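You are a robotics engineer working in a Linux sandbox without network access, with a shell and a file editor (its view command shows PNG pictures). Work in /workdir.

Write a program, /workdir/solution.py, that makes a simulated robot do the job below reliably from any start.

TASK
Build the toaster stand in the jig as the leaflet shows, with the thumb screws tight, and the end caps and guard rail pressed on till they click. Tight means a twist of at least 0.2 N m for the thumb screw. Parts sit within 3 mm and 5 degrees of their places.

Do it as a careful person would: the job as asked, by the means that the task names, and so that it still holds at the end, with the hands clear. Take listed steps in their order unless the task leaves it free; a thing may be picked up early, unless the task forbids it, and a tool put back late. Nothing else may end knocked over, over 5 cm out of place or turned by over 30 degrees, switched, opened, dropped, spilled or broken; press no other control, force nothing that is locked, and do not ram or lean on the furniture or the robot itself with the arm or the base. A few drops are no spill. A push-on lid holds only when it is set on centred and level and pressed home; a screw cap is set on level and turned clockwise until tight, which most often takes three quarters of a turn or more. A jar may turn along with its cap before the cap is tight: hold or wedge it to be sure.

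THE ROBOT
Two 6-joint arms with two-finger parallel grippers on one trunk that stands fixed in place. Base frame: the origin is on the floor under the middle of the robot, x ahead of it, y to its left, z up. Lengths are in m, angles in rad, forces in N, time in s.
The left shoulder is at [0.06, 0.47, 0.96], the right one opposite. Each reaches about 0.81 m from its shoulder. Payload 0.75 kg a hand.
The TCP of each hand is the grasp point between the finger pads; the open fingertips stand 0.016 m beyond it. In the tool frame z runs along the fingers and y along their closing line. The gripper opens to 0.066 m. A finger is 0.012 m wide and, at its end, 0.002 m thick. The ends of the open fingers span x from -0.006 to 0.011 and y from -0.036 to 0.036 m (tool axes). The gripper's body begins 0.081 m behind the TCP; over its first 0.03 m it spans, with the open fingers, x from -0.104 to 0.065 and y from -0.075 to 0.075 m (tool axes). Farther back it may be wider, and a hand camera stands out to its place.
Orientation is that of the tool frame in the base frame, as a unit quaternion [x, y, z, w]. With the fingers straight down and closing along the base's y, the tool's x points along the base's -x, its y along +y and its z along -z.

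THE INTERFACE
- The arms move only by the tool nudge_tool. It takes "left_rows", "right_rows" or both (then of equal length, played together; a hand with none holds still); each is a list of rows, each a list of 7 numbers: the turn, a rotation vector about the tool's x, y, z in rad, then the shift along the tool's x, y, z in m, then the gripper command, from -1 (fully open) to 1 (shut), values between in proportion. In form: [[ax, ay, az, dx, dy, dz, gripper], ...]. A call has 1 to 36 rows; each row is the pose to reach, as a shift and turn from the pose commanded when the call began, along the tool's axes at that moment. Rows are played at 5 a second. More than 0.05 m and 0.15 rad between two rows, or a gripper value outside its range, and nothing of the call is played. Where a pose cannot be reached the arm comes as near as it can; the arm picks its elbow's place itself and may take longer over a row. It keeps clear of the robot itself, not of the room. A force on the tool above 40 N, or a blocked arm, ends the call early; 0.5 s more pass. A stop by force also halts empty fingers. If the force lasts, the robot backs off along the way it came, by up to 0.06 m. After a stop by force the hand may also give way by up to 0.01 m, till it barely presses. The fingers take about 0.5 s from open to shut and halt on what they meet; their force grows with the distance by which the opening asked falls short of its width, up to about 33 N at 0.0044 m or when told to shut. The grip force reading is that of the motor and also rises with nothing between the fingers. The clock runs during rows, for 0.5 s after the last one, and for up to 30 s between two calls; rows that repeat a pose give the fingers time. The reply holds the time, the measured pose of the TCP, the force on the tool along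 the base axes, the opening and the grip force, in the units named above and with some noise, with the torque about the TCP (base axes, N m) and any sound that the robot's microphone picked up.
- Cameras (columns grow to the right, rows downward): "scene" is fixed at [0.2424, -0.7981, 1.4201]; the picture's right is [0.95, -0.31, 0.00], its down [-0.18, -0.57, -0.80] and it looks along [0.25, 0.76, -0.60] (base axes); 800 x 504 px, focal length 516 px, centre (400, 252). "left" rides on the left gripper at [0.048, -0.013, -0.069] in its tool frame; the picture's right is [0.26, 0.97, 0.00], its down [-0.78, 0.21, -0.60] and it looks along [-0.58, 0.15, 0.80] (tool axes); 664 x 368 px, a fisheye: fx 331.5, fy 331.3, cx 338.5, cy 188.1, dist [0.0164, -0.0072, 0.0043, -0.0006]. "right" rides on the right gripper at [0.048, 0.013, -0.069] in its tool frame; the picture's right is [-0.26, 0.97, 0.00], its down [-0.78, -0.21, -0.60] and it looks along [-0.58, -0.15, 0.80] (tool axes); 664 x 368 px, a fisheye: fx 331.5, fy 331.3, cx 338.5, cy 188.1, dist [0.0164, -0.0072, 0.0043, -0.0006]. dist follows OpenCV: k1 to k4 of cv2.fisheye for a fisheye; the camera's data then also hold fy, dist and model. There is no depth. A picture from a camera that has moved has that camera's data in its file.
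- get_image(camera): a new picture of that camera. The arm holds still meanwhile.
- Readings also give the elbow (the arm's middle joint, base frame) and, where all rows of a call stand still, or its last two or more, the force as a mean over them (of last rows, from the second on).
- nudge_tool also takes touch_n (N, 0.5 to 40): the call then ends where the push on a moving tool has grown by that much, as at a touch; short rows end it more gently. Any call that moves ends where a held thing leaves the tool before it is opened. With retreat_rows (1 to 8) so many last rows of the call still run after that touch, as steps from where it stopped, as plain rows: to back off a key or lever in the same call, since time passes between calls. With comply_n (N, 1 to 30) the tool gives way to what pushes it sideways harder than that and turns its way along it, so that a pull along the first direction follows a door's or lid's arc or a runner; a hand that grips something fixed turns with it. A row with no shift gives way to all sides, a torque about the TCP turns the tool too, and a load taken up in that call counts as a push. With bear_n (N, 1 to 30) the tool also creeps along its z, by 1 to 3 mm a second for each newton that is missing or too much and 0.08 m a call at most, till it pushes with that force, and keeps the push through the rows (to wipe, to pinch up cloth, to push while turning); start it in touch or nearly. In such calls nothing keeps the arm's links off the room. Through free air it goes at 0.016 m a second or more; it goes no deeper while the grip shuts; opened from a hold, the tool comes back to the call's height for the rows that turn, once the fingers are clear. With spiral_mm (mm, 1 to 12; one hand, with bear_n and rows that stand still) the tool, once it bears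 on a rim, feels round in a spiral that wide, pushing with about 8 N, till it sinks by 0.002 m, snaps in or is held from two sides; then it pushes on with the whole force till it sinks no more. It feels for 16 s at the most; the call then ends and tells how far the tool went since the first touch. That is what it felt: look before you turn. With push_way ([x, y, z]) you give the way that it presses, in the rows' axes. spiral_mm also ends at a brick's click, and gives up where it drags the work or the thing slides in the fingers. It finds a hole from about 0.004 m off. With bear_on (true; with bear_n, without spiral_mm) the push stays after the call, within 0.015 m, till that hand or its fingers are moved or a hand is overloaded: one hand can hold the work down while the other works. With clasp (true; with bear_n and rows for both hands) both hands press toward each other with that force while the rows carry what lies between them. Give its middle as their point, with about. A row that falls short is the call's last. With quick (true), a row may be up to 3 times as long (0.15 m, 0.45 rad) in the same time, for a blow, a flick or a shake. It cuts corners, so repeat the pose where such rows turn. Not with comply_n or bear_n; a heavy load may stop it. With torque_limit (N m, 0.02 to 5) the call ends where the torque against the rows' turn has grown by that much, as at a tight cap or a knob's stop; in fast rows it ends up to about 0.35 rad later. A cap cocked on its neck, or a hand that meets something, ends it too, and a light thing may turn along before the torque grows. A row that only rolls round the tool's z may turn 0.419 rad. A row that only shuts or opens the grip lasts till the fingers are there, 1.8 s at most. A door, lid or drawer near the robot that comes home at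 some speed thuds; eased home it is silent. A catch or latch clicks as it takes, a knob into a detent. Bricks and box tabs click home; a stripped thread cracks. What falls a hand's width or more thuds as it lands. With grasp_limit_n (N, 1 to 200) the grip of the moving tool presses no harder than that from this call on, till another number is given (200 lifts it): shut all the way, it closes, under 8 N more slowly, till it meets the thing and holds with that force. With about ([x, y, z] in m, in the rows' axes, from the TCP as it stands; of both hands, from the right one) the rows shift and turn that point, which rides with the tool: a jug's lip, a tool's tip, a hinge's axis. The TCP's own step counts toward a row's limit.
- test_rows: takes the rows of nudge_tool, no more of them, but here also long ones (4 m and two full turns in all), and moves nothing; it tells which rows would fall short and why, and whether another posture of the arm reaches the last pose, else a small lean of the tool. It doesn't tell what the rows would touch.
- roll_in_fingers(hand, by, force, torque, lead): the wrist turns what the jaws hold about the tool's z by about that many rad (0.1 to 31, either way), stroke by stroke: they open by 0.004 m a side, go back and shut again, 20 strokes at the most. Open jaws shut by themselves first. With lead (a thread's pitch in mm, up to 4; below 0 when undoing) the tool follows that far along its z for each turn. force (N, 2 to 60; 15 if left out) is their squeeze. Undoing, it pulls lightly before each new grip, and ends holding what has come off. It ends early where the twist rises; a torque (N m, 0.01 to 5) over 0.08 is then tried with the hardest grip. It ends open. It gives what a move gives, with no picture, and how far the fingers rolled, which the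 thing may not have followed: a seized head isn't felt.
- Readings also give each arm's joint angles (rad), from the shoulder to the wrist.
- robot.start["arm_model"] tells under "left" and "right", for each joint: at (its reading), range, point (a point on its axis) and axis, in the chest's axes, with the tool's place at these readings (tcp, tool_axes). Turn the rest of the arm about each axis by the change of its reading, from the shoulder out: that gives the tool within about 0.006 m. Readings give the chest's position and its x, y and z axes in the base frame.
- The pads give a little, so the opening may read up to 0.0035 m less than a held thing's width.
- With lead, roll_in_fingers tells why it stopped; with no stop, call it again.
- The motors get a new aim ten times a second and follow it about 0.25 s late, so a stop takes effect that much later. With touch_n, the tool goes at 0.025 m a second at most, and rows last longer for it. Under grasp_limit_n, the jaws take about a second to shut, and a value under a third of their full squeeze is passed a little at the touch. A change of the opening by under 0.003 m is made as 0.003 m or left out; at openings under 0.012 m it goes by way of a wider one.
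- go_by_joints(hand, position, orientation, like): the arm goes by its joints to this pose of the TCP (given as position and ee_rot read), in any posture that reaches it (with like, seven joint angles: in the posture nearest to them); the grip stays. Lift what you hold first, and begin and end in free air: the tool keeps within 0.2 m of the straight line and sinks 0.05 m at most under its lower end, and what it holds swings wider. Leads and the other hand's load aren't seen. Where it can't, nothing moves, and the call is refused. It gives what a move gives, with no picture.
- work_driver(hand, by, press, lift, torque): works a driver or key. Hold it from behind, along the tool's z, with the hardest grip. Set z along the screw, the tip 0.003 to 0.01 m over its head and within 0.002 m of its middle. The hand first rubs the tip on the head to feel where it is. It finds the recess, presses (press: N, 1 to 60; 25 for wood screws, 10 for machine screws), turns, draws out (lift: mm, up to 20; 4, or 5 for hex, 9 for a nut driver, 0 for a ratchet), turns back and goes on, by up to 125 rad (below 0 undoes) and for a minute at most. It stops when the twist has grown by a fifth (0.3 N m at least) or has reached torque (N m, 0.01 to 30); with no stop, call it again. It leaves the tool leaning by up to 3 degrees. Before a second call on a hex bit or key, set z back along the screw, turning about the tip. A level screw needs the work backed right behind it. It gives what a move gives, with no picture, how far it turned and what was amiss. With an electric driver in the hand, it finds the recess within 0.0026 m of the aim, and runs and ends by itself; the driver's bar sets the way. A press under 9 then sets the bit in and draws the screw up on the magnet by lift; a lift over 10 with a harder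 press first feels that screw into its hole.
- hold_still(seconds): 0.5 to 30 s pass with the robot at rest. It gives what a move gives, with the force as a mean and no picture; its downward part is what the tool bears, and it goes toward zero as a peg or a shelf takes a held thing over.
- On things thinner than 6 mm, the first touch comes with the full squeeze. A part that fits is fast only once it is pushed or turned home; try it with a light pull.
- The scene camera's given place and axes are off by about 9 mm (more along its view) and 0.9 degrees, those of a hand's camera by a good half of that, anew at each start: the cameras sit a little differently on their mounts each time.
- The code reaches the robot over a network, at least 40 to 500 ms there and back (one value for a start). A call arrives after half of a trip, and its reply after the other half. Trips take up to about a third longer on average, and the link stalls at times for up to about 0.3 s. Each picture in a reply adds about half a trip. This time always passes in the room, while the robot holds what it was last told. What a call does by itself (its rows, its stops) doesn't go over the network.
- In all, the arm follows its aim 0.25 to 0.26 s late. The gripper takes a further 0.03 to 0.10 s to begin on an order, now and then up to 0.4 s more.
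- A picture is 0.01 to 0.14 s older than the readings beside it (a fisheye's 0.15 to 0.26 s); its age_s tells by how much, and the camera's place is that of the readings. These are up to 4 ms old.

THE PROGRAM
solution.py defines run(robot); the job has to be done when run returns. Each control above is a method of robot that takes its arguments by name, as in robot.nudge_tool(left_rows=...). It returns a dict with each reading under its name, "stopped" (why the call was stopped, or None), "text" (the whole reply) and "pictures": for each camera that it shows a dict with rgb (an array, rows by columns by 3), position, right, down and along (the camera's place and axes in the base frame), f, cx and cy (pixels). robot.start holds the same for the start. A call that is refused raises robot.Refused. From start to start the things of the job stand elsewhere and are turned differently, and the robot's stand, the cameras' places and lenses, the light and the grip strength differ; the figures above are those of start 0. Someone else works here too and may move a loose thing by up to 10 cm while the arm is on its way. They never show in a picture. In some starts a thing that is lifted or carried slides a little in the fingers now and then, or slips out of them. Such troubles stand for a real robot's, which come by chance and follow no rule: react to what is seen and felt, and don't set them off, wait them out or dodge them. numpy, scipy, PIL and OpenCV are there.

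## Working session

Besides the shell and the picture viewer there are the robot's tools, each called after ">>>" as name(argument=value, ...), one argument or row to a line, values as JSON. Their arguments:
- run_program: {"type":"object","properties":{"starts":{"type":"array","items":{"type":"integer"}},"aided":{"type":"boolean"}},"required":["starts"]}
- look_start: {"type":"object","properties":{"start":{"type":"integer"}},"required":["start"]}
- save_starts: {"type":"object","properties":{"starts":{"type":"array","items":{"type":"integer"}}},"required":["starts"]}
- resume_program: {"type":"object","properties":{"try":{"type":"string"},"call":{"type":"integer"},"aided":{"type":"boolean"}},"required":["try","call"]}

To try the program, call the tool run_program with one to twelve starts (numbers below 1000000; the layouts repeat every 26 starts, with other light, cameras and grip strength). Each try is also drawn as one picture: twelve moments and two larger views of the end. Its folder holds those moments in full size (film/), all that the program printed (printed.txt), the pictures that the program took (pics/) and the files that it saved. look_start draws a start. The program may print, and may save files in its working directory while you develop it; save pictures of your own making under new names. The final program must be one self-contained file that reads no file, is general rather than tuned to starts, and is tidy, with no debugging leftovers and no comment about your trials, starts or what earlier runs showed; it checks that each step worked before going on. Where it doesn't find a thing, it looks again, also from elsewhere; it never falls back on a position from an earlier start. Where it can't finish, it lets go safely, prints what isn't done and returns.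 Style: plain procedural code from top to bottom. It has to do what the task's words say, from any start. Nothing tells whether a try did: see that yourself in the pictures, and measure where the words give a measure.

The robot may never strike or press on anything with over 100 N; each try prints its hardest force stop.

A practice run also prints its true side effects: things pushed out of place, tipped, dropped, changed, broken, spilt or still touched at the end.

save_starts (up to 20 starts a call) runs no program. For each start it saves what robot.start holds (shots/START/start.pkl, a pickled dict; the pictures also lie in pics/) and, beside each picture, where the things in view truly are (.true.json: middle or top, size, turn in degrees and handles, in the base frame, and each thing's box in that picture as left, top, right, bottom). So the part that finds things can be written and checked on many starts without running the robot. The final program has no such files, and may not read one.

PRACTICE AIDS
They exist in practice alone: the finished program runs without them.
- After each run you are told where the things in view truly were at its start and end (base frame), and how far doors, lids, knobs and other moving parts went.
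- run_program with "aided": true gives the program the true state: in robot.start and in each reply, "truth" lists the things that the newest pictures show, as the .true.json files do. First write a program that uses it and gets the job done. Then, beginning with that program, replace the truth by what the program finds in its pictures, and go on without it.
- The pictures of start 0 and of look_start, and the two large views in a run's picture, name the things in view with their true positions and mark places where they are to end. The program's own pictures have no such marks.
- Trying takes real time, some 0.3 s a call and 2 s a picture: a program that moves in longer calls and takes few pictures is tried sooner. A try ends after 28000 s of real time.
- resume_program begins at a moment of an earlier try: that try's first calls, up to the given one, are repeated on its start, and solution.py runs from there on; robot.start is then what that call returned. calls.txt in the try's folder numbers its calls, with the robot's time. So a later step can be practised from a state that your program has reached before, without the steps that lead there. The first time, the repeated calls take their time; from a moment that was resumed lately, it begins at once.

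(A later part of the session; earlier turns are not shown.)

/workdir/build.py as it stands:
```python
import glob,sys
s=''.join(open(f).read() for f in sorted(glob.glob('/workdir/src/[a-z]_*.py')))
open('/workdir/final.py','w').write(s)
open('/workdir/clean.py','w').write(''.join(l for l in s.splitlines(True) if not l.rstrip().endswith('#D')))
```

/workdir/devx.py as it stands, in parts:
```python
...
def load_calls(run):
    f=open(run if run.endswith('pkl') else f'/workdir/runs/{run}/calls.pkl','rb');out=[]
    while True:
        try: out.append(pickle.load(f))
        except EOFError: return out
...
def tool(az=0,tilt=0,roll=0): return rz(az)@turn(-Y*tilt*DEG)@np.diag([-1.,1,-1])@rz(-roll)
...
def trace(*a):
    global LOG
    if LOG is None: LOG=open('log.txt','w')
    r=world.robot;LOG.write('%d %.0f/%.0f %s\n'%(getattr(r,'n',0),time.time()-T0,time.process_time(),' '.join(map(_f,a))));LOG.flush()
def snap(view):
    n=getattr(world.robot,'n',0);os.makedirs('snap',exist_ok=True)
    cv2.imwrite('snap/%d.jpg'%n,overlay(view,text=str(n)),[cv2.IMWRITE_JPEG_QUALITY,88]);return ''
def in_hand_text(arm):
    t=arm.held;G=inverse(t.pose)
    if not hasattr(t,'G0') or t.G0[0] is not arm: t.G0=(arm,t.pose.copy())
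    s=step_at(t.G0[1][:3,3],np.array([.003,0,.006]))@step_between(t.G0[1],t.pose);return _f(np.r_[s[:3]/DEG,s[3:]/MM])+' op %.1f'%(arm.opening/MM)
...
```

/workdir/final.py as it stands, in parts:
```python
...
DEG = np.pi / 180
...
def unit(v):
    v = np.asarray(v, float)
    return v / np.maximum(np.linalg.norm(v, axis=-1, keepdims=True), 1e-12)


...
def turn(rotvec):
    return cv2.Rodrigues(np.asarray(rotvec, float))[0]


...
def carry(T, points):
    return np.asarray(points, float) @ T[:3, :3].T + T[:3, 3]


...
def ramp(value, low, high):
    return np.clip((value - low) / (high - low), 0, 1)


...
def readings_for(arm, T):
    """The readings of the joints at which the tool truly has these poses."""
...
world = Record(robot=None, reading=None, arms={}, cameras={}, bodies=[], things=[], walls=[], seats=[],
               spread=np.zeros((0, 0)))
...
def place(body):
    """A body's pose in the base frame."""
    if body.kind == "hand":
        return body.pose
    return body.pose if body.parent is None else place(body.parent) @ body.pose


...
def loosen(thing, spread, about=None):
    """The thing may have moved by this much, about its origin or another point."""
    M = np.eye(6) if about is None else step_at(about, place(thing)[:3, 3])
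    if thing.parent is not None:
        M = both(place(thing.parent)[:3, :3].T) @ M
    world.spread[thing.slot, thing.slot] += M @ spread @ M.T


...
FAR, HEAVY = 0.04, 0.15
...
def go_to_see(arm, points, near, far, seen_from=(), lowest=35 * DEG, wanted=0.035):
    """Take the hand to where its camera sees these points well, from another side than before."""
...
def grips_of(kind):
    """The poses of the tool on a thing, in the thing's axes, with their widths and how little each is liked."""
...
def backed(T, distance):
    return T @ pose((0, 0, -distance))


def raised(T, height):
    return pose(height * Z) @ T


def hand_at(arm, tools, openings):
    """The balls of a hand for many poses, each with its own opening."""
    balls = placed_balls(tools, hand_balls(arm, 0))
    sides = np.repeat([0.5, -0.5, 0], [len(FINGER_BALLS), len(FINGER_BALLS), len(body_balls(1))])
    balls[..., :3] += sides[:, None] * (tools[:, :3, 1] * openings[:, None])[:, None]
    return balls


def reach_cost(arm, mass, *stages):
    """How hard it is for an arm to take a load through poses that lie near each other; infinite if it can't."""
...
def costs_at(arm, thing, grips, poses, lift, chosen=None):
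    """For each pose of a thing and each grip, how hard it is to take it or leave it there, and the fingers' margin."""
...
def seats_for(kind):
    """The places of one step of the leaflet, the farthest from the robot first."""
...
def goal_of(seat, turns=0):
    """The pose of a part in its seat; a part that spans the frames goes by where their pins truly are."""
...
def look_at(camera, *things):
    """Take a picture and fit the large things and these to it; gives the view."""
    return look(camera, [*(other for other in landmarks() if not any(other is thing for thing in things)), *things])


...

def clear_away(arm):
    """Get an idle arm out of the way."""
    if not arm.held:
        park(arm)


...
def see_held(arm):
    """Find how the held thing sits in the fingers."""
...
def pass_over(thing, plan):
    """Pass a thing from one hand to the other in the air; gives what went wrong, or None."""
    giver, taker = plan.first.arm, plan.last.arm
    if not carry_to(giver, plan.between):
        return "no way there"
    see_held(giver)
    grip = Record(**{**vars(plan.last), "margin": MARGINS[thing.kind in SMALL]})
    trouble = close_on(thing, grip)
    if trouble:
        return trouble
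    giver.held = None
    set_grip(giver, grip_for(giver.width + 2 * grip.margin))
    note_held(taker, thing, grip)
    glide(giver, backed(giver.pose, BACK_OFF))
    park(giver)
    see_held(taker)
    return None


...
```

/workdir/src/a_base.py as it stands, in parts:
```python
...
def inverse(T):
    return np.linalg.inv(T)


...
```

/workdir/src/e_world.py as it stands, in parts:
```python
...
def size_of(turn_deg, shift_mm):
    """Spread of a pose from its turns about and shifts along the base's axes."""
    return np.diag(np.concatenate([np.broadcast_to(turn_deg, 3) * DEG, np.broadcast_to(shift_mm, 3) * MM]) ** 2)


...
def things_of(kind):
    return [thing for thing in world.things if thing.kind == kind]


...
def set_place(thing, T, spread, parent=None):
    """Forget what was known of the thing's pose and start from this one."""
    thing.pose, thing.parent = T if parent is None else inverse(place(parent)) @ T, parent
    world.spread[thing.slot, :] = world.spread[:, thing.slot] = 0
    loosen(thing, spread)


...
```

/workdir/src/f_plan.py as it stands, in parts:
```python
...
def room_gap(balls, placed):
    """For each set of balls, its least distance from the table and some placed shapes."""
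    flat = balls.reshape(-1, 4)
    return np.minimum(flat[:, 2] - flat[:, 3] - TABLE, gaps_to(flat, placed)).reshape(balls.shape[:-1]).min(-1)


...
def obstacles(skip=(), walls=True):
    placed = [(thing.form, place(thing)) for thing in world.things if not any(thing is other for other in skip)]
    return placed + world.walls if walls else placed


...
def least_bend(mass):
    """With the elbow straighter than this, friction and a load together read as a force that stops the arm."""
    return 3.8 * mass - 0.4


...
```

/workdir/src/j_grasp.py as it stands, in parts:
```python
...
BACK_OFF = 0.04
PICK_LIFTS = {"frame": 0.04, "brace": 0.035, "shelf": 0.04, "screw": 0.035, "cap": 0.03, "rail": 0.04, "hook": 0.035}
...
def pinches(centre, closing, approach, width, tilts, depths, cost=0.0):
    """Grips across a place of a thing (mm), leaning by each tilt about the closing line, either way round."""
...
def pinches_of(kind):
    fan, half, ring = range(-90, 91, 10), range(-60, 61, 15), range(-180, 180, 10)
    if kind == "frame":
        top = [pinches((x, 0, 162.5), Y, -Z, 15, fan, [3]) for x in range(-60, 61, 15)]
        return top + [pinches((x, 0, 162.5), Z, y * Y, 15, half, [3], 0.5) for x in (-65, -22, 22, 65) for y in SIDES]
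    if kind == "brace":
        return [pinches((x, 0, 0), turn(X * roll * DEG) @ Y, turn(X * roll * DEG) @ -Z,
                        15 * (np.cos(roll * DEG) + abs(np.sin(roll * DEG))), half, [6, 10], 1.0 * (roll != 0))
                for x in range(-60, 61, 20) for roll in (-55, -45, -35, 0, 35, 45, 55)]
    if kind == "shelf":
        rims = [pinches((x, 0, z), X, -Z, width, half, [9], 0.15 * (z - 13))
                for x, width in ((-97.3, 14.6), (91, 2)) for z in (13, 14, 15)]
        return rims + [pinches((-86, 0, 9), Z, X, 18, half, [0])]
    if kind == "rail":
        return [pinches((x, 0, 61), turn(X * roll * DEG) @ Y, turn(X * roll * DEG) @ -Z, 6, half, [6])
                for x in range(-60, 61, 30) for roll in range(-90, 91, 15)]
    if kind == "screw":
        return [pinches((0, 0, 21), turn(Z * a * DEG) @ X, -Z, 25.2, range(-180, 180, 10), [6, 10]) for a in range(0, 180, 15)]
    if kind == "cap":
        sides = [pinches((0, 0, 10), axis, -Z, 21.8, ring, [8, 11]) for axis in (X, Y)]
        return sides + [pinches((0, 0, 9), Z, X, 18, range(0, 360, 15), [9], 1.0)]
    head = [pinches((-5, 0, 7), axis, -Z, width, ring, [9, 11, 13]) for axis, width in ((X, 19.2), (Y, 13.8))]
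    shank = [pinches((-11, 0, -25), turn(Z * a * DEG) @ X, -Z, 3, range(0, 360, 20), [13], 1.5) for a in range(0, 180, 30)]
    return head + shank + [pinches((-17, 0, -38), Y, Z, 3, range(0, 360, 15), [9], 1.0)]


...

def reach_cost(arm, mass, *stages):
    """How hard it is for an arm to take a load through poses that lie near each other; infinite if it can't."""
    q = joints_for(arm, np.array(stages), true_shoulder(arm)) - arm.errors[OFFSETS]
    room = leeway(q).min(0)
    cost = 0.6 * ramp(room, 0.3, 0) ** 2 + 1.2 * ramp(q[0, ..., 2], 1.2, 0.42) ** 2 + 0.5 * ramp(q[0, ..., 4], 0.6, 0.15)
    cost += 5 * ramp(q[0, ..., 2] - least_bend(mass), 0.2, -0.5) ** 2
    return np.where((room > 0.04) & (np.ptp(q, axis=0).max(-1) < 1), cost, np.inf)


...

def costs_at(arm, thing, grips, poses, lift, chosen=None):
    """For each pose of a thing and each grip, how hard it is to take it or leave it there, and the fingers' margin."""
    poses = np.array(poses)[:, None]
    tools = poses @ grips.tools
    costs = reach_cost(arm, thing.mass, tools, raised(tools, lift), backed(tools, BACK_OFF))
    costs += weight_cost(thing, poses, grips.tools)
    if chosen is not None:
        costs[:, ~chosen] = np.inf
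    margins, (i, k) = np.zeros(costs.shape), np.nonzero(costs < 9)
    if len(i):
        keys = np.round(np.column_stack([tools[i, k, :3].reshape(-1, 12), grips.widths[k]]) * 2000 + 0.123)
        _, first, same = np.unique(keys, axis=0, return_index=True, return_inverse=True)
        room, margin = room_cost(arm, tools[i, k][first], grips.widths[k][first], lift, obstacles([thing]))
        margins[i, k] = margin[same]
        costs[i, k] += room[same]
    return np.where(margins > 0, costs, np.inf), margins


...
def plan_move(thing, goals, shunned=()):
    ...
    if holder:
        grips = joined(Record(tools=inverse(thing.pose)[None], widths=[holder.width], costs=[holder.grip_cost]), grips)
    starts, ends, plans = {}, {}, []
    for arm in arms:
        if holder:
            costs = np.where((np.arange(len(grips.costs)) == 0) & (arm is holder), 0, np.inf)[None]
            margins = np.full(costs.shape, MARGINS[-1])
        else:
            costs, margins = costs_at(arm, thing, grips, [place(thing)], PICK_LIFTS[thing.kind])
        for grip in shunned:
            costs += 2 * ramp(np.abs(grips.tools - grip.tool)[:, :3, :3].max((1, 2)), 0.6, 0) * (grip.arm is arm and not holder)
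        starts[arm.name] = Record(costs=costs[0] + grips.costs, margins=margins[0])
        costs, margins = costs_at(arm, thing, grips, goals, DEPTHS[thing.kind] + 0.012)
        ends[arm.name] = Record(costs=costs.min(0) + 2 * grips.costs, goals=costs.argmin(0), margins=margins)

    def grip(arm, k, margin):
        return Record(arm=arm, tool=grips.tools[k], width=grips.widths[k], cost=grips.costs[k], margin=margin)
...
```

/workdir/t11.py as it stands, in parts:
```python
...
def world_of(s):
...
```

View /workdir/v/c.png

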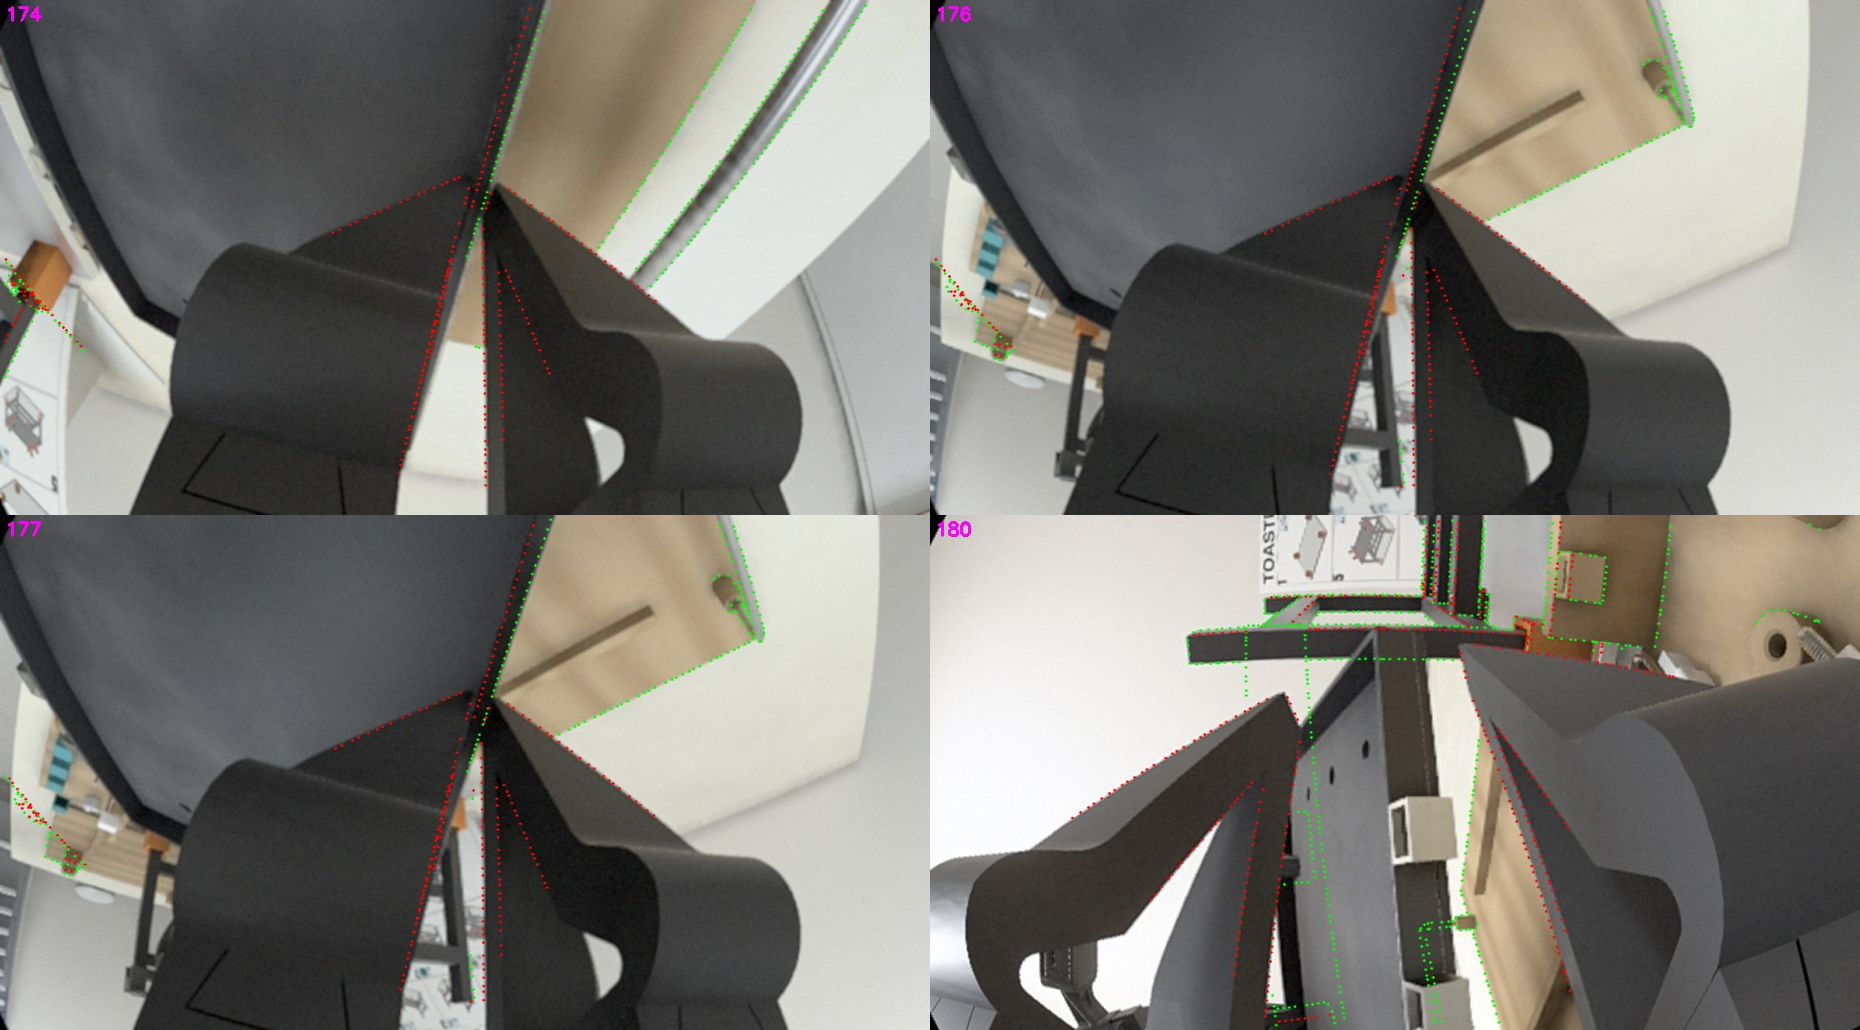

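```bash
cd /workdir; python - <<'E'
import re
p='src/j_grasp.py';s=open(p).read()
old=s[s.index('        rims = [pinches((x, 0, z)'):s.index('    if kind == "rail":')]
new='''        pocket = [pinches((-97.3, 0, z), X, -Z, 14.6, half, [9], 0.15 * (z - 13)) for z in (13, 14, 15)]
        return pocket + [pinches((-91, y, 9), Z, X, 18, half, [-8]) for y in (-25, 25)]
'''
s=s.replace(old,new);open(p,'w').write(s)
E
python build.py; cat t18.py; time python t18.py
```

```text
exec(open('/workdir/t11.py').read().split("if __name__")[0])
print({k:(FORMS[k].centre*1000).round(1) for k in DEPTHS})
for s in [0,1,2,3,6,8,10,12,13,14,16,17,19]:
    world_of(s)
    for kind in ('frame','brace'):
        seats=seats_for(kind);world.seats+=seats
        for e,th in zip(seats,things_of(kind)): e.thing=th;th.done=True;set_place(th,goal_of(e),size_of(1,1))
    th=things_of('shelf')[0];t=time.time();p=plan_for(th,seats_for('shelf'))
    print(s,(things_of('jig')[0].pose[:2,3]*1000).astype(int),plan_text(th,p) if p else None,'%.1fs'%(time.time()-t))
{'frame': array([  0. ,   0.5, 104.1]), 'brace': array([0., 0., 0.]), 'shelf': array([-4.1,  0. ,  3.5]), 'screw': array([ 0. ,  0. , 16.3]), 'cap': array([0., 0., 9.]), 'rail': array([ 0. ,  0. , 49.5]), 'hook': array([-6.3,  0. , -2. ])}
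0 [603 -40] hand over 6.37 l t45 az-0 m9 [-97   4  23] -> r t90 az15 m9 [-84 -20   9] shelf 0.1s
1 [553 -40] hand over 6.26 l t45 az-0 m9 [-97   4  23] -> r t90 az15 m9 [-84 -20   9] shelf 0.1s
2 [603 -90] hand over 6.57 l t45 az-0 m9 [-97   4  23] -> r t90 az15 m9 [-84 -20   9] shelf 0.1s
3 [ 573 -189] hand over 8.69 l t45 az2 m9 [-97   4  23] -> r t90 az3 m9 [-83 -28   9] shelf 0.1s
6 [ 553 -190] hand over 8.62 l t45 az-0 m9 [-97   4  23] -> r t90 az0 m9 [-83 -22   9] shelf 0.1s
8 [ 603 -140] hand over 7.86 l t45 az-0 m9 [-97   4  23] -> r t90 az0 m9 [-83 -22   9] shelf 0.1s
10 [ 553 -240] direct 10.90 r t45 az-0 m9 [-97   4  23] -> r t45 az-90 m9 [-97   4  23] shelf 0.1s
12 [ 653 -190] hand over 11.68 l t45 az-1 m9 [-97   4  23] -> r t90 az0 m9 [-83 -28   9] shelf 0.0s
13 [553 -90] hand over 6.32 l t45 az-0 m9 [-97   4  23] -> r t90 az15 m9 [-84 -20   9] shelf 0.0s
14 [ 553 -140] hand over 6.85 l t45 az2 m9 [-97   4  23] -> r t90 az0 m9 [-83 -28   9] shelf 0.1s
16 [ 603 -240] None 0.0s
17 [ 603 -190] hand over 10.16 l t45 az-0 m9 [-97   4  23] -> r t90 az0 m9 [-83 -28   9] shelf 0.1s
19 [ 653 -140] hand over 9.51 l t45 az-0 m9 [-97   4  23] -> r t90 az0 m9 [-83 -28   9] shelf 0.0s
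real	0m1.667s
user	0m1.416s
sys	0m0.177s
```

```bash
cd /workdir; python - <<'E'
p='src/j_grasp.py';s=open(p).read()
old=s[s.index('        pocket = [pinches((-97.3'):s.index('    if kind == "rail":')]
new='''        pocket = [pinches((-97.3, 0, z), X, -Z, 14.6, half, [9], 0.15 * (z - 13)) for z in (13, 14, 15)]
        slant = turn(15 * DEG * Y)
        rim = [pinches((91.1, 0, z), slant @ X, slant @ -Z, 5.5, half, [9], 1 + 0.3 * (z - 12)) for z in (12, 13, 14)]
        return pocket + rim + [pinches((-91, y, 9), Z, X, 18, half, [-8]) for y in (-25, 0, 25)]
'''
s=s.replace(old,new);open(p,'w').write(s)
p='src/l_hands.py';s=open(p).read()
s=s.replace('''    see_held(giver)
    grip = Record''','''    see_held(giver)
    if thing.mass > HEAVY:
        let_droop(thing, 5)
        if go_to_see(taker, carry(place(thing), [plan.last.tool[:3, 3], thing.form.centre]), 0.18, 0.3, lowest=10 * DEG):
            view = look_at(taker.name, thing)
            trace("observer", view.fits[thing.name], in_hand_text(giver), snap(view))  #D
    grip = Record''')
s=s.replace('''def clear_away(arm):''','''def let_droop(thing, turn_deg):
    """A heavy thing may have sunk about the fingertips."""
    tips = carry(place(thing.parent), (0.003, 0, 0.01))
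    axis = np.append(unit(np.cross(carry(place(thing), thing.form.centre) - tips, Z)), np.zeros(3)) * turn_deg * DEG
    loosen(thing, np.outer(axis, axis), tips)


def clear_away(arm):''')
open(p,'w').write(s)
E
python build.py; python t18.py; python - <<'E'
import pickle,glob
exec(open('/workdir/final.py').read());exec(open('/workdir/devx.py').read())
for r in sorted(glob.glob('/workdir/runs/014*')):
    c=load_calls(r+'/calls.pkl')
    print(r[-12:],max(x[2].get('left_finger_force',0) for x in c),max(x[2].get('right_finger_force',0) for x in c))
E
```

```text
{'frame': array([  0. ,   0.5, 104.1]), 'brace': array([0., 0., 0.]), 'shelf': array([-4.1,  0. ,  3.5]), 'screw': array([ 0. ,  0. , 16.3]), 'cap': array([0., 0., 9.]), 'rail': array([ 0. ,  0. , 49.5]), 'hook': array([-6.3,  0. , -2. ])}
0 [603 -40] hand over 6.55 l t45 az-0 m9 [-97   4  23] -> r t90 az15 m9 [-82 -26   9] shelf 0.1s
1 [553 -40] hand over 6.21 l t45 az-0 m9 [-97   4  23] -> r t90 az15 m9 [-82 -26   9] shelf 0.1s
2 [603 -90] hand over 6.35 l t45 az-0 m9 [-97   4  23] -> r t90 az15 m9 [-84 -20   9] shelf 0.1s
3 [ 573 -189] hand over 8.32 l t45 az2 m9 [-97   4  23] -> r t90 az3 m9 [-83 -28   9] shelf 0.1s
6 [ 553 -190] hand over 8.51 l t45 az-0 m9 [-97   4  23] -> r t90 az0 m9 [-83 -22   9] shelf 0.1s
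8 [ 603 -140] hand over 7.85 l t45 az-0 m9 [-97   4  23] -> r t90 az0 m9 [-83 -28   9] shelf 0.1s
10 [ 553 -240] direct 10.90 r t45 az-0 m9 [-97   4  23] -> r t45 az-90 m9 [-97   4  23] shelf 0.1s
12 [ 653 -190] hand over 12.16 l t45 az-1 m9 [-97   4  23] -> r t90 az0 m9 [-83 -28   9] shelf 0.0s
13 [553 -90] hand over 6.43 l t45 az-0 m9 [-97   4  23] -> r t90 az0 m9 [-83 -28   9] shelf 0.1s
14 [ 553 -140] hand over 6.73 l t45 az2 m9 [-97   4  23] -> r t90 az15 m9 [-84 -20   9] shelf 0.1s
16 [ 603 -240] None 0.0s
17 [ 603 -190] hand over 9.69 l t45 az-0 m9 [-97   4  23] -> r t90 az0 m9 [-83 -28   9] shelf 0.1s
19 [ 653 -140] hand over 9.86 l t45 az-0 m9 [-97   4  23] -> r t90 az0 m9 [-83 -28   9] shelf 0.0s
/014_start10 0.2 33.6
s/014_start6 0.2 28.7
s/014_start9 33.6 33.5
```

```bash
cd /workdir; cat > t19.py <<'E'
exec(open('/workdir/t11.py').read().split("if __name__")[0])
for s in [10,16,0]:
    world_of(s)
    for kind in ('frame','brace'):
        seats=seats_for(kind);world.seats+=seats
        for e,th in zip(seats,things_of(kind)): e.thing=th;th.done=True;set_place(th,goal_of(e),size_of(1,1))
    th=things_of('shelf')[0];g=grips_of('shelf');arm=world.arms['left']
    c,m=costs_at(arm,th,g,[place(th)],0.04)
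    T=place(th)@g.tools
    rc=reach_cost(arm,0.5,T,raised(T,.04),backed(T,.04))
    gap=room_gap(hand_at(arm,T,g.widths+0.01),obstacles([th]))
    for k in range(len(g.costs)):
        if g.tools[k,0,3]>0: print(s,(g.tools[k,:3,3]*1000).round(),g.tools[k,:3,2].round(2),g.tools[k,:3,1].round(1),g.costs[k],c[0,k],rc[k],gap[k]*1000)
    print(inverse(place(th))@place(things_of('rail')[0]))
    break
E
python t19.py
```

```text
10 [93.  7. 18.] [-0.22 -0.5  -0.84] [-1.   0.   0.3] 1.108 inf inf -4.87776193767786
10 [94.  2. 21.] [-0.22 -0.5  -0.84] [ 1.   0.  -0.3] 1.108 inf inf -4.931725095957518
10 [93.  5. 20.] [-0.25 -0.26 -0.93] [-1.  -0.   0.3] 1.108 inf 0.17300137740105911 -3.89053113758564
10 [94. -1. 21.] [-0.25 -0.26 -0.93] [ 1.   0.  -0.3] 1.108 inf 0.15613284724195167 -3.937344066798687
10 [93.  3. 21.] [-0.26  0.   -0.97] [-1.  -0.   0.3] 1.108 inf 0.4079730426011884 -1.2850649654865265
10 [93. -3. 21.] [-0.26  0.   -0.97] [ 1.   0.  -0.3] 1.108 inf 0.4550347507451178 -1.2850649654865265
10 [94.  1. 21.] [-0.25  0.26 -0.93] [-1.   0.   0.3] 1.108 inf 2.3730870145519187 -3.937344066798687
10 [93. -5. 20.] [-0.25  0.26 -0.93] [ 1.  -0.  -0.3] 1.108 inf 2.584736776662291 -3.89053113758564
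10 [94. -2. 21.] [-0.22  0.5  -0.84] [-1.   0.   0.3] 1.108 inf 5.50657020639259 -4.931725095957518
10 [93. -7. 18.] [-0.22  0.5  -0.84] [ 1.   0.  -0.3] 1.108 inf 5.710561249280003 -4.87776193767786
10 [93.  4. 21.] [-0.18 -0.71 -0.68] [ 1.   0.  -0.3] 1.4080000000000001 inf 0.2902867587644666 -6.905748043209314
10 [93.  7. 19.] [-0.22 -0.5  -0.84] [-1.   0.   0.3] 1.4080000000000001 inf inf -4.237575456500053
10 [94.  2. 22.] [-0.22 -0.5  -0.84] [ 1.   0.  -0.3] 1.4080000000000001 inf inf -4.308224190026522
10 [93.  5. 21.] [-0.25 -0.26 -0.93] [-1.  -0.   0.3] 1.4080000000000001 inf 0.17028552075439649 -3.0833110213279724
10 [94. -1. 22.] [-0.25 -0.26 -0.93] [ 1.   0.  -0.3] 1.4080000000000001 inf 0.1535701978707824 -3.1349845230579376
10 [93.  3. 22.] [-0.26  0.   -0.97] [-1.  -0.   0.3] 1.4080000000000001 inf 0.40741424385871783 -1.2321919202804565
10 [93. -3. 22.] [-0.26  0.   -0.97] [ 1.   0.  -0.3] 1.4080000000000001 inf 0.45576177141136104 -1.2321919202804565
10 [94.  1. 22.] [-0.25  0.26 -0.93] [-1.   0.   0.3] 1.4080000000000001 inf 2.3726504937496125 -3.1349845230579376
10 [93. -5. 21.] [-0.25  0.26 -0.93] [ 1.  -0.  -0.3] 1.4080000000000001 inf 2.58570215450215 -3.0833110213279724
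10 [94. -2. 22.] [-0.22  0.5  -0.84] [-1.   0.   0.3] 1.4080000000000001 inf 5.502520270831598 -4.308224190026522
10 [93. -7. 19.] [-0.22  0.5  -0.84] [ 1.   0.  -0.3] 1.4080000000000001 inf 5.705617095253373 -4.237575456500053
10 [93. -4. 21.] [-0.18  0.71 -0.68] [-1.   0.   0.3] 1.4080000000000001 inf inf -6.905748043209314
10 [93.  4. 22.] [-0.18 -0.71 -0.68] [ 1.   0.  -0.3] 1.7080000000000002 inf 0.2834866127317863 -6.905748043209314
10 [93.  7. 20.] [-0.22 -0.5  -0.84] [-1.   0.   0.3] 1.7080000000000002 inf inf -4.126099403947592
10 [94.  2. 23.] [-0.22 -0.5  -0.84] [ 1.   0.  -0.3] 1.7080000000000002 inf inf -4.086536820977926
10 [93.  5. 22.] [-0.25 -0.26 -0.93] [-1.  -0.   0.3] 1.7080000000000002 inf 0.16763540985822972 -2.2365981712937355
10 [94. -1. 23.] [-0.25 -0.26 -0.93] [ 1.   0.  -0.3] 1.7080000000000002 inf 0.15100145280692967 -2.2919895127415657
10 [93.  3. 23.] [-0.26  0.   -0.97] [-1.  -0.   0.3] 1.7080000000000002 inf 0.40691057401424013 -1.0609766468405724
10 [93. -3. 23.] [-0.26  0.   -0.97] [ 1.   0.  -0.3] 1.7080000000000002 inf 0.45653833475207406 -1.0609766468405724
10 [94.  1. 23.] [-0.25  0.26 -0.93] [-1.   0.   0.3] 1.7080000000000002 inf 2.3723403353759465 -2.2919895127415657
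10 [93. -5. 22.] [-0.25  0.26 -0.93] [ 1.  -0.  -0.3] 1.7080000000000002 inf 2.586801025941503 -2.2365981712937355
10 [94. -2. 23.] [-0.22  0.5  -0.84] [-1.   0.   0.3] 1.7080000000000002 inf 5.498554560730367 -4.086536820977926
10 [93. -7. 20.] [-0.22  0.5  -0.84] [ 1.   0.  -0.3] 1.7080000000000002 inf 5.700775968100404 -4.126099403947592
10 [93. -4. 22.] [-0.18  0.71 -0.68] [-1.   0.   0.3] 1.7080000000000002 inf inf -6.905748043209314
[[ 0.     1.     0.     0.137]
 [-1.     0.     0.     0.   ]
 [ 0.     0.     1.    -0.012]
 [ 0.     0.     0.     1.   ]]
```

```bash
cd /workdir; for r in 015 016 017; do echo == $r; cat runs/${r}_start10/log.txt | cut -c1-220 | head -40; done
```

```text
== 015
166 271/1 direct 2.58 r t40 az0 m9 [-97   3  24] -> r t40 az-90 m9 [-97   3  24] shelf
169 278/2 pre-grasp shelf 1 (0.88 199) 
170 279/2 bring 1.41 -0.04
171 280/2 near (0.86 292) 
172 281/2 bring 1.05 -0.25
173 282/2 shut 14.7 of 14.6
173 282/2 None
173 282/2 shut p [471.4 -14.1 785.8] F [-9.8 -14.7 5.5] T*10 [3.0 -0.8 3.2] op 14.7 ff 32.5 lag [-2.7 -10.0 -6.6 -5.8 -6.7 -0.5]
178 298/2 up 1 p [472.6 -13.9 788.1] F [8.3 12.4 -14.7] T*10 [-3.0 -1.2 0.2] op 14.9 ff 32.8 lag [0.1 -55.9 -10.7 -9.0 2.5 13.4]
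179 300/2 up 2 p [472.5 -14.0 790.2] F [10.4 16.1 -16.8] T*10 [-1.4 -1.7 2.4] op 14.9 ff 32.9 lag [4.0 -59.7 -10.2 -6.8 3.4 14.2]
180 301/2 up 3 p [471.6 -14.3 791.7] F [10.1 14.8 -17.7] T*10 [-1.2 -2.0 2.2] op 14.9 ff 33.5 lag [2.9 -63.8 -9.4 -9.1 1.3 14.0]
181 303/2 up 4 p [470.7 -14.5 791.9] F [11.9 17.8 -21.1] T*10 [-0.5 -2.7 2.5] op 14.9 ff 33.0 lag [1.9 -70.4 -9.4 -7.7 3.2 10.9]
182 305/2 !! nudge_tool stopped in row 3 (right hand): the force on the tool passed its limit at 40 N (the readings are from after the stop); the commanded pose is now the measured one ()
182 305/2 up 5 p [470.6 -14.6 792.1] F [3.3 5.2 -1.6] T*10 [-3.4 -0.3 -1.4] op 14.9 ff 32.9 lag [0.0 0.0 0.0 0.0 0.0 0.0]
184 308/3 held (0.91 70) [0.0 0.0 0.0 0.0 0.0 0.0] op 14.9 
== 016
166 0/1 direct 2.58 r t40 az0 m9 [-97   3  24] -> r t40 az-90 m9 [-97   3  24] shelf
169 10/1 pre-grasp shelf 1 (0.86 196) 
170 11/1 bring 0.99 0.34
171 12/1 near (0.86 293) 
172 13/1 bring 0.37 -0.61
173 14/1 shut 14.7 of 14.6
173 14/1 None
174 16/2 open p [470.5 -14.4 785.9] F [-5.8 -8.5 5.0] T*10 [-2.3 1.2 -2.4] op 29.7 ff 0.10 lag [-2.9 -7.1 -12.3 -1.9 -1.4 -11.4]
175 17/2 up 1 p [470.4 -14.1 788.7] F [9.9 14.4 -9.3] T*10 [2.0 -1.0 2.6] op 29.7 ff 0.00 lag [-1.3 -39.8 -0.9 -4.2 7.2 -0.2]
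176 18/2 up 2 p [470.2 -15.6 792.9] F [8.1 10.7 -9.2] T*10 [2.2 -1.4 2.4] op 29.7 ff 0.00 lag [2.9 -40.5 -1.5 -5.4 1.0 -2.2]
177 19/2 up 3 p [469.6 -16.1 797.8] F [6.2 8.4 -8.4] T*10 [2.1 -1.0 2.4] op 29.7 ff 0.20 lag [3.1 -38.6 -4.6 -8.1 1.7 -2.7]
178 20/2 up 4 p [470.6 -14.7 804.4] F [6.0 9.5 -8.6] T*10 [1.7 -0.7 2.0] op 29.7 ff 0.00 lag [2.8 -37.4 -9.9 0.4 6.8 -11.6]
180 23/2 l t40 az0 m9 [-97   8  19] 1.29
183 29/2 pre-grasp shelf 1 (0.78 313) 
184 30/2 bring 0.68 0.74
185 31/2 near (0.77 372) 
186 32/2 bring 1.71 -1.89
187 34/2 bring 1.78 -1.78
188 36/2 bring 1.92 -0.94
189 37/2 shut 14.7 of 14.6
189 37/2 None
189 37/2 shut p [467.3 -13.3 781.5] F [-7.8 13.5 6.9] T*10 [-2.2 -1.1 -3.2] op 14.7 ff 33.1 lag [-1.1 -8.7 -8.9 -1.9 -5.5 0.2]
190 40/2 up 1 p [467.3 -10.7 782.7] F [4.5 -8.7 -12.5] T*10 [-4.7 -1.6 -2.9] op 14.9 ff 32.7 lag [-0.7 -57.9 -8.3 -14.0 -1.2 -15.6]
191 42/2 up 2 p [467.1 -10.4 785.2] F [11.7 -22.4 -14.9] T*10 [-3.3 0.0 -0.3] op 14.9 ff 33.1 lag [3.1 -58.8 -15.2 -11.2 8.0 -26.9]
192 44/2 up 3 p [466.5 -9.5 786.8] F [11.9 -20.1 -17.6] T*10 [-6.9 -0.6 -2.6] op 14.9 ff 33.5 lag [3.0 -64.9 -13.3 -13.9 5.2 -30.1]
193 47/2 !! nudge_tool stopped in row 4 (left hand): the force on the tool passed its limit at 40 N (the readings are from after the stop); the commanded pose is now the measured one ()
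193 47/2 up 4 p [464.7 -8.1 785.4] F [-2.3 5.1 -1.0] T*10 [-3.0 -1.3 -3.3] op 14.9 ff 33.1 lag [0.0 0.0 0.0 0.0 0.0 0.0]
194 48/2 held (0.92 356) [0.0 0.0 0.0 0.0 0.0 0.0] op 14.9 
195 50/2 !! nudge_tool stopped in row 3 (left hand): the force on the tool passed its limit at 40 N (the readings are from after the stop); the commanded pose is now the measured one ()
195 50/2 down 9 p [463.9 -6.0 784.0] F [1.9 -1.7 -1.1] T*10 [-0.9 1.5 0.5] op 14.9 ff 32.7 lag [0.0 0.0 0.0 0.0 0.0 0.0]
196 52/3 !! nudge_tool stopped in row 4 (left hand): the force on the tool passed its limit at 40 N (the readings are from after the stop); the commanded pose is now the measured one ()
196 52/3 down 8 p [463.4 -6.3 783.4] F [0.2 1.9 -1.6] T*10 [-2.3 -1.2 -3.1] op 14.9 ff 33.0 lag [0.0 0.0 0.0 0.0 0.0 0.0]
197 54/3 !! nudge_tool stopped in row 4 (left hand): the force on the tool passed its limit at 40 N (the readings are from after the stop); the commanded pose is now the measured one ()
197 54/3 down 7 p [463.3 -6.5 784.4] F [1.8 -1.3 -2.5] T*10 [-2.3 -0.7 -2.3] op 14.9 ff 33.1 lag [0.0 0.0 0.0 0.0 0.0 0.0]
198 56/3 !! nudge_tool stopped in row 4 (left hand): the force on the tool passed its limit at 40 N (the readings are from after the stop); the commanded pose is now the measured one ()
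198 56/3 down 6 p [466.1 -10.1 789.2] F [2.4 -3.6 -2.4] T*10 [-2.5 0.1 -2.2] op 14.9 ff 32.8 lag [0.0 0.0 0.0 0.0 0.0 0.0]
199 57/3 held (0.90 190) [0.4 0.3 -0.2 -0.4 0.1 0.3] op 14.9 
== 017
167 3/1 l t40 az0 m9 [-97   8  19] 2.80
171 11/1 pre-grasp shelf 1 (0.91 382) 
172 12/1 bring 1.81 -1.24
173 13/1 bring 0.36 -0.98
174 14/1 near (0.89 368) 
175 15/1 bring 0.53 -0.12
176 17/1 shut 14.9 of 14.6
176 17/1 None
176 17/1 shut p [466.6 -14.3 780.7] F [-3.3 5.2 4.5] T*10 [3.4 1.8 2.7] op 14.9 ff 33.2 lag [-1.3 -9.0 -10.6 0.1 -4.6 -4.7]
176 17/1 [1.1 1.0 1.0 -0.8 0.9 -1.6]
177 19/1 up 1 p [469.9 -15.9 789.3] F [2.8 -4.7 -16.2] T*10 [-6.7 -0.8 -2.2] op 14.9 ff 33.2 lag [-0.5 -59.0 -22.5 -14.0 5.2 -40.8]
178 20/1 up 2 p [471.2 -18.6 796.3] F [2.8 -5.0 -16.4] T*10 [-7.0 -1.3 -2.1] op 14.9 ff 32.9 lag [2.7 -60.2 -22.5 -14.0 7.5 -42.5]
179 22/1 up 3 p [472.1 -20.5 802.9] F [4.8 -8.3 -17.0] T*10 [-7.3 -1.3 -2.1] op 14.9 ff 33.0 lag [2.9 -60.5 -24.9 -16.2 8.2 -42.6]
180 24/1 up 4 p [473.2 -22.7 810.9] F [4.9 -7.5 -15.1] T*10 [-7.1 -1.2 -2.0] op 14.9 ff 32.9 lag [2.9 -59.4 -25.5 -18.9 7.0 -40.2]
181 25/2 up 5 p [474.7 -24.2 818.5] F [4.0 -7.9 -15.9] T*10 [-8.2 0.3 -1.0] op 14.9 ff 32.7 lag [2.5 -58.4 -29.8 -11.9 6.3 -52.9]
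182 27/2 up 6 p [476.0 -27.6 828.3] F [-1.1 4.2 -10.1] T*10 [-7.3 -1.6 -1.5] op 15.0 ff 33.0 lag [2.4 -39.2 -29.8 -15.0 9.0 -50.3]
183 29/2 up 7 p [477.4 -30.5 838.1] F [-12.5 22.6 -3.4] T*10 [-6.9 -2.1 -1.9] op 15.0 ff 32.9 lag [0.4 -13.9 -28.9 -7.7 6.8 -51.7]
184 31/2 held (0.90 334) [0.0 0.0 0.0 0.0 0.0 0.0] op 15.0 
185 37/2 still p [478.2 -31.9 838.9] F [-9.4 17.9 -2.8] T*10 [-6.5 -1.5 -1.2] op 15.0 ff 33.1 lag [0.2 -15.9 -25.3 -9.1 5.2 -51.9]
186 43/2 still p [478.3 -32.1 838.5] F [-7.2 13.4 -3.1] T*10 [-6.2 -0.7 -1.1] op 15.0 ff 32.6 lag [0.2 -17.7 -23.3 -9.1 5.0 -51.8]
187 52/2 still p [478.2 -32.1 837.1] F [-4.5 8.8 -3.5] T*10 [-5.9 -0.6 -0.6] op 15.0 ff 33.0 lag [0.2 -20.7 -21.3 -10.0 4.5 -50.6]
188 53/2 held (0.89 318) [0.1 0.2 0.1 0.2 0.0 -0.2] op 15.0 
190 59/2 (0.64 215) [-1.5 0.2 -1.3 -0.0 0.3 0.0] op 15.0 [-1.3 4.2 99.9] [483.5 63.9 814.2]
191 61/2 down 1 p [477.7 -31.6 834.0] F [8.5 -17.0 -11.8] T*10 [-6.6 1.5 -0.2] op 15.0 ff 33.6 lag [-2.7 -52.5 -11.4 -18.7 -2.1 -38.0]
192 62/2 !! nudge_tool stopped in row 4 (left hand): the force on the tool passed its limit at 40 N (the readings are from after the stop); the commanded pose is now the measured one ()
192 62/2 down 2 p [475.9 -30.0 825.6] F [0.3 -0.6 -2.7] T*10 [-3.4 -1.5 -0.5] op 15.0 ff 33.5 lag [0.0 0.0 0.0 0.0 0.0 0.0]
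193 65/2 !! nudge_tool stopped in row 5 (left hand): the force on the tool passed its limit at 40 N (the readings are from after the stop); the commanded pose is now the measured one ()
193 65/2 down 3 p [478.4 -32.3 830.9] F [-2.9 4.5 -2.6] T*10 [-4.9 -0.9 -1.1] op 15.1 ff 33.0 lag [0.0 0.0 0.0 0.0 0.0 0.0]
194 66/2 !! nudge_tool stopped in row 4 (left hand): the force on the tool passed its limit at 40 N (the readings are from after the stop); the commanded pose is now the measured one ()
194 66/2 in 1 p [477.1 -29.2 824.2] F [-2.0 6.0 -4.2] T*10 [-6.1 -1.7 -2.7] op 15.1 ff 32.7 lag [0.0 0.0 0.0 0.0 0.0 0.0]
195 68/3 held (0.89 256) [-1.5 0.6 -0.8 0.0 0.1 0.0] op 15.1 
```

```bash
cd /workdir; python - <<'E'
p='src/j_grasp.py';s=open(p).read()
s=s.replace('''slant = turn(15 * DEG * Y)
        rim = [pinches((91.1, 0, z), slant @ X, slant @ -Z, 5.5, half, [9], 1 + 0.3 * (z - 12)) for z in (12, 13, 14)]''','''slant = turn(8 * DEG * Y)
        rim = [pinches((91.1, 0, z), slant @ X, slant @ -Z, 3.9, half, [9], 4 + 0.3 * (z - 12)) for z in (12, 13, 14)]''')
s=s.replace('''    cost += 5 * ramp(q[0, ..., 2] - least_bend(mass), 0.2, -0.5) ** 2
    return np.where((room > 0.04) & (np.ptp(q, axis=0).max(-1) < 1), cost, np.inf)''','''    bent = q[0, ..., 2] - least_bend(mass)
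    cost += 2 * ramp(bent, 0.2, -0.5) ** 2
    return np.where((room > 0.04) & (np.ptp(q, axis=0).max(-1) < 1) & (bent > (-0.55 if taking else -0.1)), cost, np.inf)''')
s=s.replace('def reach_cost(arm, mass, *stages):','def reach_cost(arm, mass, *stages, taking=False):')
s=s.replace('def costs_at(arm, thing, grips, poses, lift, chosen=None):','def costs_at(arm, thing, grips, poses, lift, chosen=None, taking=False):')
s=s.replace('raised(tools, lift), backed(tools, BACK_OFF))\n    costs +=','raised(tools, lift), backed(tools, BACK_OFF), taking=taking)\n    costs +=')
s=s.replace('[place(thing)], PICK_LIFTS[thing.kind])','[place(thing)], PICK_LIFTS[thing.kind], taking=True)')
open(p,'w').write(s)
E
python build.py; python t18.py; cat > t19.py <<'E'
exec(open('/workdir/t11.py').read().split("if __name__")[0])
for s in [16,12]:
    world_of(s)
    for kind in ('frame','brace'):
        seats=seats_for(kind);world.seats+=seats
        for e,th in zip(seats,things_of(kind)): e.thing=th;th.done=True;set_place(th,goal_of(e),size_of(1,1))
    th=things_of('shelf')[0];g=grips_of('shelf')
    print(place(th))
    for arm in world.arms.values():
      c,m=costs_at(arm,th,g,[place(th)],0.04,taking=True)
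      T=place(th)@g.tools
      rc=reach_cost(arm,0.5,T,raised(T,.04),backed(T,.04),taking=True)
      gap=room_gap(hand_at(arm,T,g.widths+0.01),obstacles([th]))
      q=readings_for(arm,T)
      for k in range(len(g.costs)):
        if abs(g.tools[k,2,2])>0.1 and q[k,2]>0.7 and (g.tools[k,0,3]<0 or np.isfinite(c[0,k])): print(s,arm.name,(g.tools[k,:3,3]*1000).round(),g.tools[k,:3,2].round(2),g.tools[k,:3,1].round(1),'%.2f %.2f %.2f %.1f'%(g.costs[k],c[0,k],rc[k],gap[k]*1000),q[k].round(2))
E
python t19.py
```

```text
{'frame': array([  0. ,   0.5, 104.1]), 'brace': array([0., 0., 0.]), 'shelf': array([-4.1,  0. ,  3.5]), 'screw': array([ 0. ,  0. , 16.3]), 'cap': array([0., 0., 9.]), 'rail': array([ 0. ,  0. , 49.5]), 'hook': array([-6.3,  0. , -2. ])}
0 [603 -40] hand over 6.06 l t45 az-0 m9 [-97   4  23] -> r t90 az15 m9 [-84 -20   9] shelf 0.1s
1 [553 -40] hand over 6.33 l t45 az-0 m9 [-97   4  23] -> r t90 az15 m9 [-84 -20   9] shelf 0.1s
2 [603 -90] hand over 6.14 l t45 az-0 m9 [-97   4  23] -> r t90 az15 m9 [-84 -20   9] shelf 0.1s
3 [ 573 -189] hand over 7.04 l t45 az2 m9 [-97   4  23] -> r t90 az3 m9 [-83 -28   9] shelf 0.1s
6 [ 553 -190] hand over 6.89 l t45 az-0 m9 [-97   4  23] -> r t90 az0 m9 [-83 -28   9] shelf 0.1s
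8 [ 603 -140] hand over 6.72 l t45 az-0 m9 [-97   4  23] -> r t90 az0 m9 [-83 -28   9] shelf 0.1s
10 [ 553 -240] hand over 8.44 l t45 az-0 m9 [-97   4  23] -> r t90 az0 m9 [-83 -28   9] shelf 0.1s
12 [ 653 -190] hand over 10.32 l t17 az-28 m5 [92  5 21] -> r t90 az0 m9 [-83  -3   9] shelf 0.0s
13 [553 -90] hand over 6.14 l t45 az-0 m9 [-97   4  23] -> r t90 az15 m9 [-84 -20   9] shelf 0.1s
14 [ 553 -140] hand over 6.29 l t45 az2 m9 [-97   4  23] -> r t90 az15 m9 [-84 -20   9] shelf 0.1s
16 [ 603 -240] hand over 9.95 l t17 az-27 m5 [92  5 21] -> r t90 az0 m9 [-83   3   9] shelf 0.1s
17 [ 603 -190] hand over 7.64 l t45 az-0 m9 [-97   4  23] -> r t90 az0 m9 [-83 -28   9] shelf 0.1s
19 [ 653 -140] hand over 7.28 l t45 az-0 m9 [-97   4  23] -> r t90 az0 m9 [-83 -28   9] shelf 0.1s
[[ 0.    -1.     0.     0.523]
 [ 1.     0.     0.     0.079]
 [ 0.     0.     1.     0.76 ]
 [ 0.     0.     0.     1.   ]]
16 left [-97.   4.  23.] [ 0.   -0.71 -0.71] [1. 0. 0.] 0.41 inf inf 17.9 [ 0.99  1.17  0.74 -0.83  0.93  1.4 ]
16 left [92.  3. 21.] [-0.14  0.   -0.99] [-1.  -0.   0.1] 4.11 2.73 1.12 5.2 [ 0.53  0.85  1.18  0.14  1.04 -2.67]
16 left [92. -3. 21.] [-0.14  0.   -0.99] [ 1.   0.  -0.1] 4.11 2.90 1.28 5.2 [0.53 0.87 1.14 0.14 1.06 0.46]
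16 left [92.  7. 19.] [-0.12 -0.5  -0.86] [-1.   0.   0.1] 4.41 3.49 0.30 1.5 [ 0.66  0.67  1.66 -0.62  0.37 -1.92]
16 left [92.  5. 21.] [-0.13 -0.26 -0.96] [-1.  -0.   0.1] 4.41 2.02 0.24 4.6 [ 0.59  0.72  1.46 -0.05  0.66 -2.5 ]
16 left [92. -1. 22.] [-0.13 -0.26 -0.96] [ 1.   0.  -0.1] 4.41 2.08 0.29 4.5 [ 0.58  0.73  1.43 -0.05  0.68  0.64]
16 left [92.  3. 22.] [-0.14  0.   -0.99] [-1.  -0.   0.1] 4.41 2.67 1.12 5.5 [ 0.53  0.85  1.18  0.14  1.05 -2.67]
16 left [92. -3. 22.] [-0.14  0.   -0.99] [ 1.   0.  -0.1] 4.41 2.84 1.29 5.5 [0.53 0.87 1.14 0.14 1.07 0.46]
16 left [92.  7. 20.] [-0.12 -0.5  -0.86] [-1.   0.   0.1] 4.71 3.39 0.29 1.6 [ 0.66  0.67  1.66 -0.61  0.37 -1.92]
16 left [92.  2. 23.] [-0.12 -0.5  -0.86] [ 1.   0.  -0.1] 4.71 3.37 0.28 1.6 [ 0.65  0.67  1.64 -0.58  0.38  1.18]
16 left [92.  5. 22.] [-0.13 -0.26 -0.96] [-1.  -0.   0.1] 4.71 1.86 0.24 5.3 [ 0.59  0.72  1.46 -0.05  0.67 -2.5 ]
16 left [92. -1. 23.] [-0.13 -0.26 -0.96] [ 1.   0.  -0.1] 4.71 1.92 0.29 5.2 [ 0.58  0.73  1.43 -0.05  0.68  0.64]
16 left [92.  3. 23.] [-0.14  0.   -0.99] [-1.  -0.   0.1] 4.71 2.62 1.12 5.8 [ 0.53  0.85  1.18  0.14  1.05 -2.67]
16 left [92. -3. 23.] [-0.14  0.   -0.99] [ 1.   0.  -0.1] 4.71 2.79 1.29 5.8 [0.53 0.87 1.14 0.14 1.07 0.46]
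16 right [-97.   7.  20.] [ 0.   -0.5  -0.87] [-1. -0.  0.] 0.26 inf inf 2.3 [ 0.9   1.07  0.84 -0.5   0.95 -2.  ]
16 right [-97.   4.  23.] [ 0.   -0.71 -0.71] [1. 0. 0.] 0.41 3.09 1.92 17.9 [ 0.96  1.02  1.04 -0.93  0.81  1.53]
16 right [-97.   7.  21.] [ 0.   -0.5  -0.87] [-1. -0.  0.] 0.41 inf inf 2.3 [ 0.9   1.06  0.84 -0.5   0.96 -2.  ]
16 right [-97.   2.  24.] [ 0.   -0.5  -0.87] [1. 0. 0.] 0.41 inf inf -0.7 [ 0.9   1.08  0.81 -0.49  0.97  1.12]
[[ 0.017 -1.     0.     0.563]
 [ 1.     0.017  0.     0.118]
 [ 0.     0.     1.     0.76 ]
 [ 0.     0.     0.     1.   ]]
12 left [-97.   4.  23.] [ 0.   -0.71 -0.71] [1. 0. 0.] 0.41 inf inf 17.9 [ 0.9   1.1   0.87 -0.85  0.81  1.38]
12 left [92.  3. 21.] [-0.14  0.   -0.99] [-1.  -0.   0.1] 4.11 3.51 1.90 5.2 [ 0.43  0.92  1.04  0.14  1.13 -2.78]
12 left [92. -3. 21.] [-0.14  0.   -0.99] [ 1.   0.  -0.1] 4.11 3.71 2.10 5.2 [0.43 0.95 0.99 0.14 1.15 0.36]
12 left [92.  7. 19.] [-0.12 -0.5  -0.86] [-1.   0.   0.1] 4.41 3.59 0.39 1.5 [ 0.53  0.7   1.61 -0.43  0.34 -2.22]
12 left [92.  5. 21.] [-0.13 -0.26 -0.96] [-1.  -0.   0.1] 4.41 2.23 0.45 4.6 [ 0.48  0.77  1.37  0.01  0.71 -2.67]
12 left [92. -1. 22.] [-0.13 -0.26 -0.96] [ 1.   0.  -0.1] 4.41 2.32 0.53 4.5 [0.47 0.78 1.34 0.01 0.73 0.46]
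12 left [92.  3. 22.] [-0.14  0.   -0.99] [-1.  -0.   0.1] 4.41 3.46 1.90 5.5 [ 0.43  0.92  1.04  0.14  1.13 -2.78]
12 left [92. -3. 22.] [-0.14  0.   -0.99] [ 1.   0.  -0.1] 4.41 3.66 2.10 5.5 [0.43 0.95 0.99 0.14 1.15 0.36]
12 left [92.  7. 20.] [-0.12 -0.5  -0.86] [-1.   0.   0.1] 4.71 3.49 0.39 1.6 [ 0.53  0.7   1.61 -0.43  0.35 -2.23]
12 left [92.  2. 23.] [-0.12 -0.5  -0.86] [ 1.   0.  -0.1] 4.71 3.46 0.37 1.6 [ 0.52  0.7   1.58 -0.4   0.36  0.88]
12 left [92.  5. 22.] [-0.13 -0.26 -0.96] [-1.  -0.   0.1] 4.71 2.07 0.45 5.3 [ 0.48  0.77  1.37  0.01  0.71 -2.67]
12 left [92. -1. 23.] [-0.13 -0.26 -0.96] [ 1.   0.  -0.1] 4.71 2.16 0.53 5.2 [0.47 0.78 1.34 0.01 0.73 0.47]
12 left [92.  3. 23.] [-0.14  0.   -0.99] [-1.  -0.   0.1] 4.71 3.41 1.90 5.8 [ 0.43  0.92  1.04  0.14  1.13 -2.78]
12 left [92. -3. 23.] [-0.14  0.   -0.99] [ 1.   0.  -0.1] 4.71 3.60 2.10 5.8 [0.43 0.94 0.99 0.14 1.16 0.36]
```

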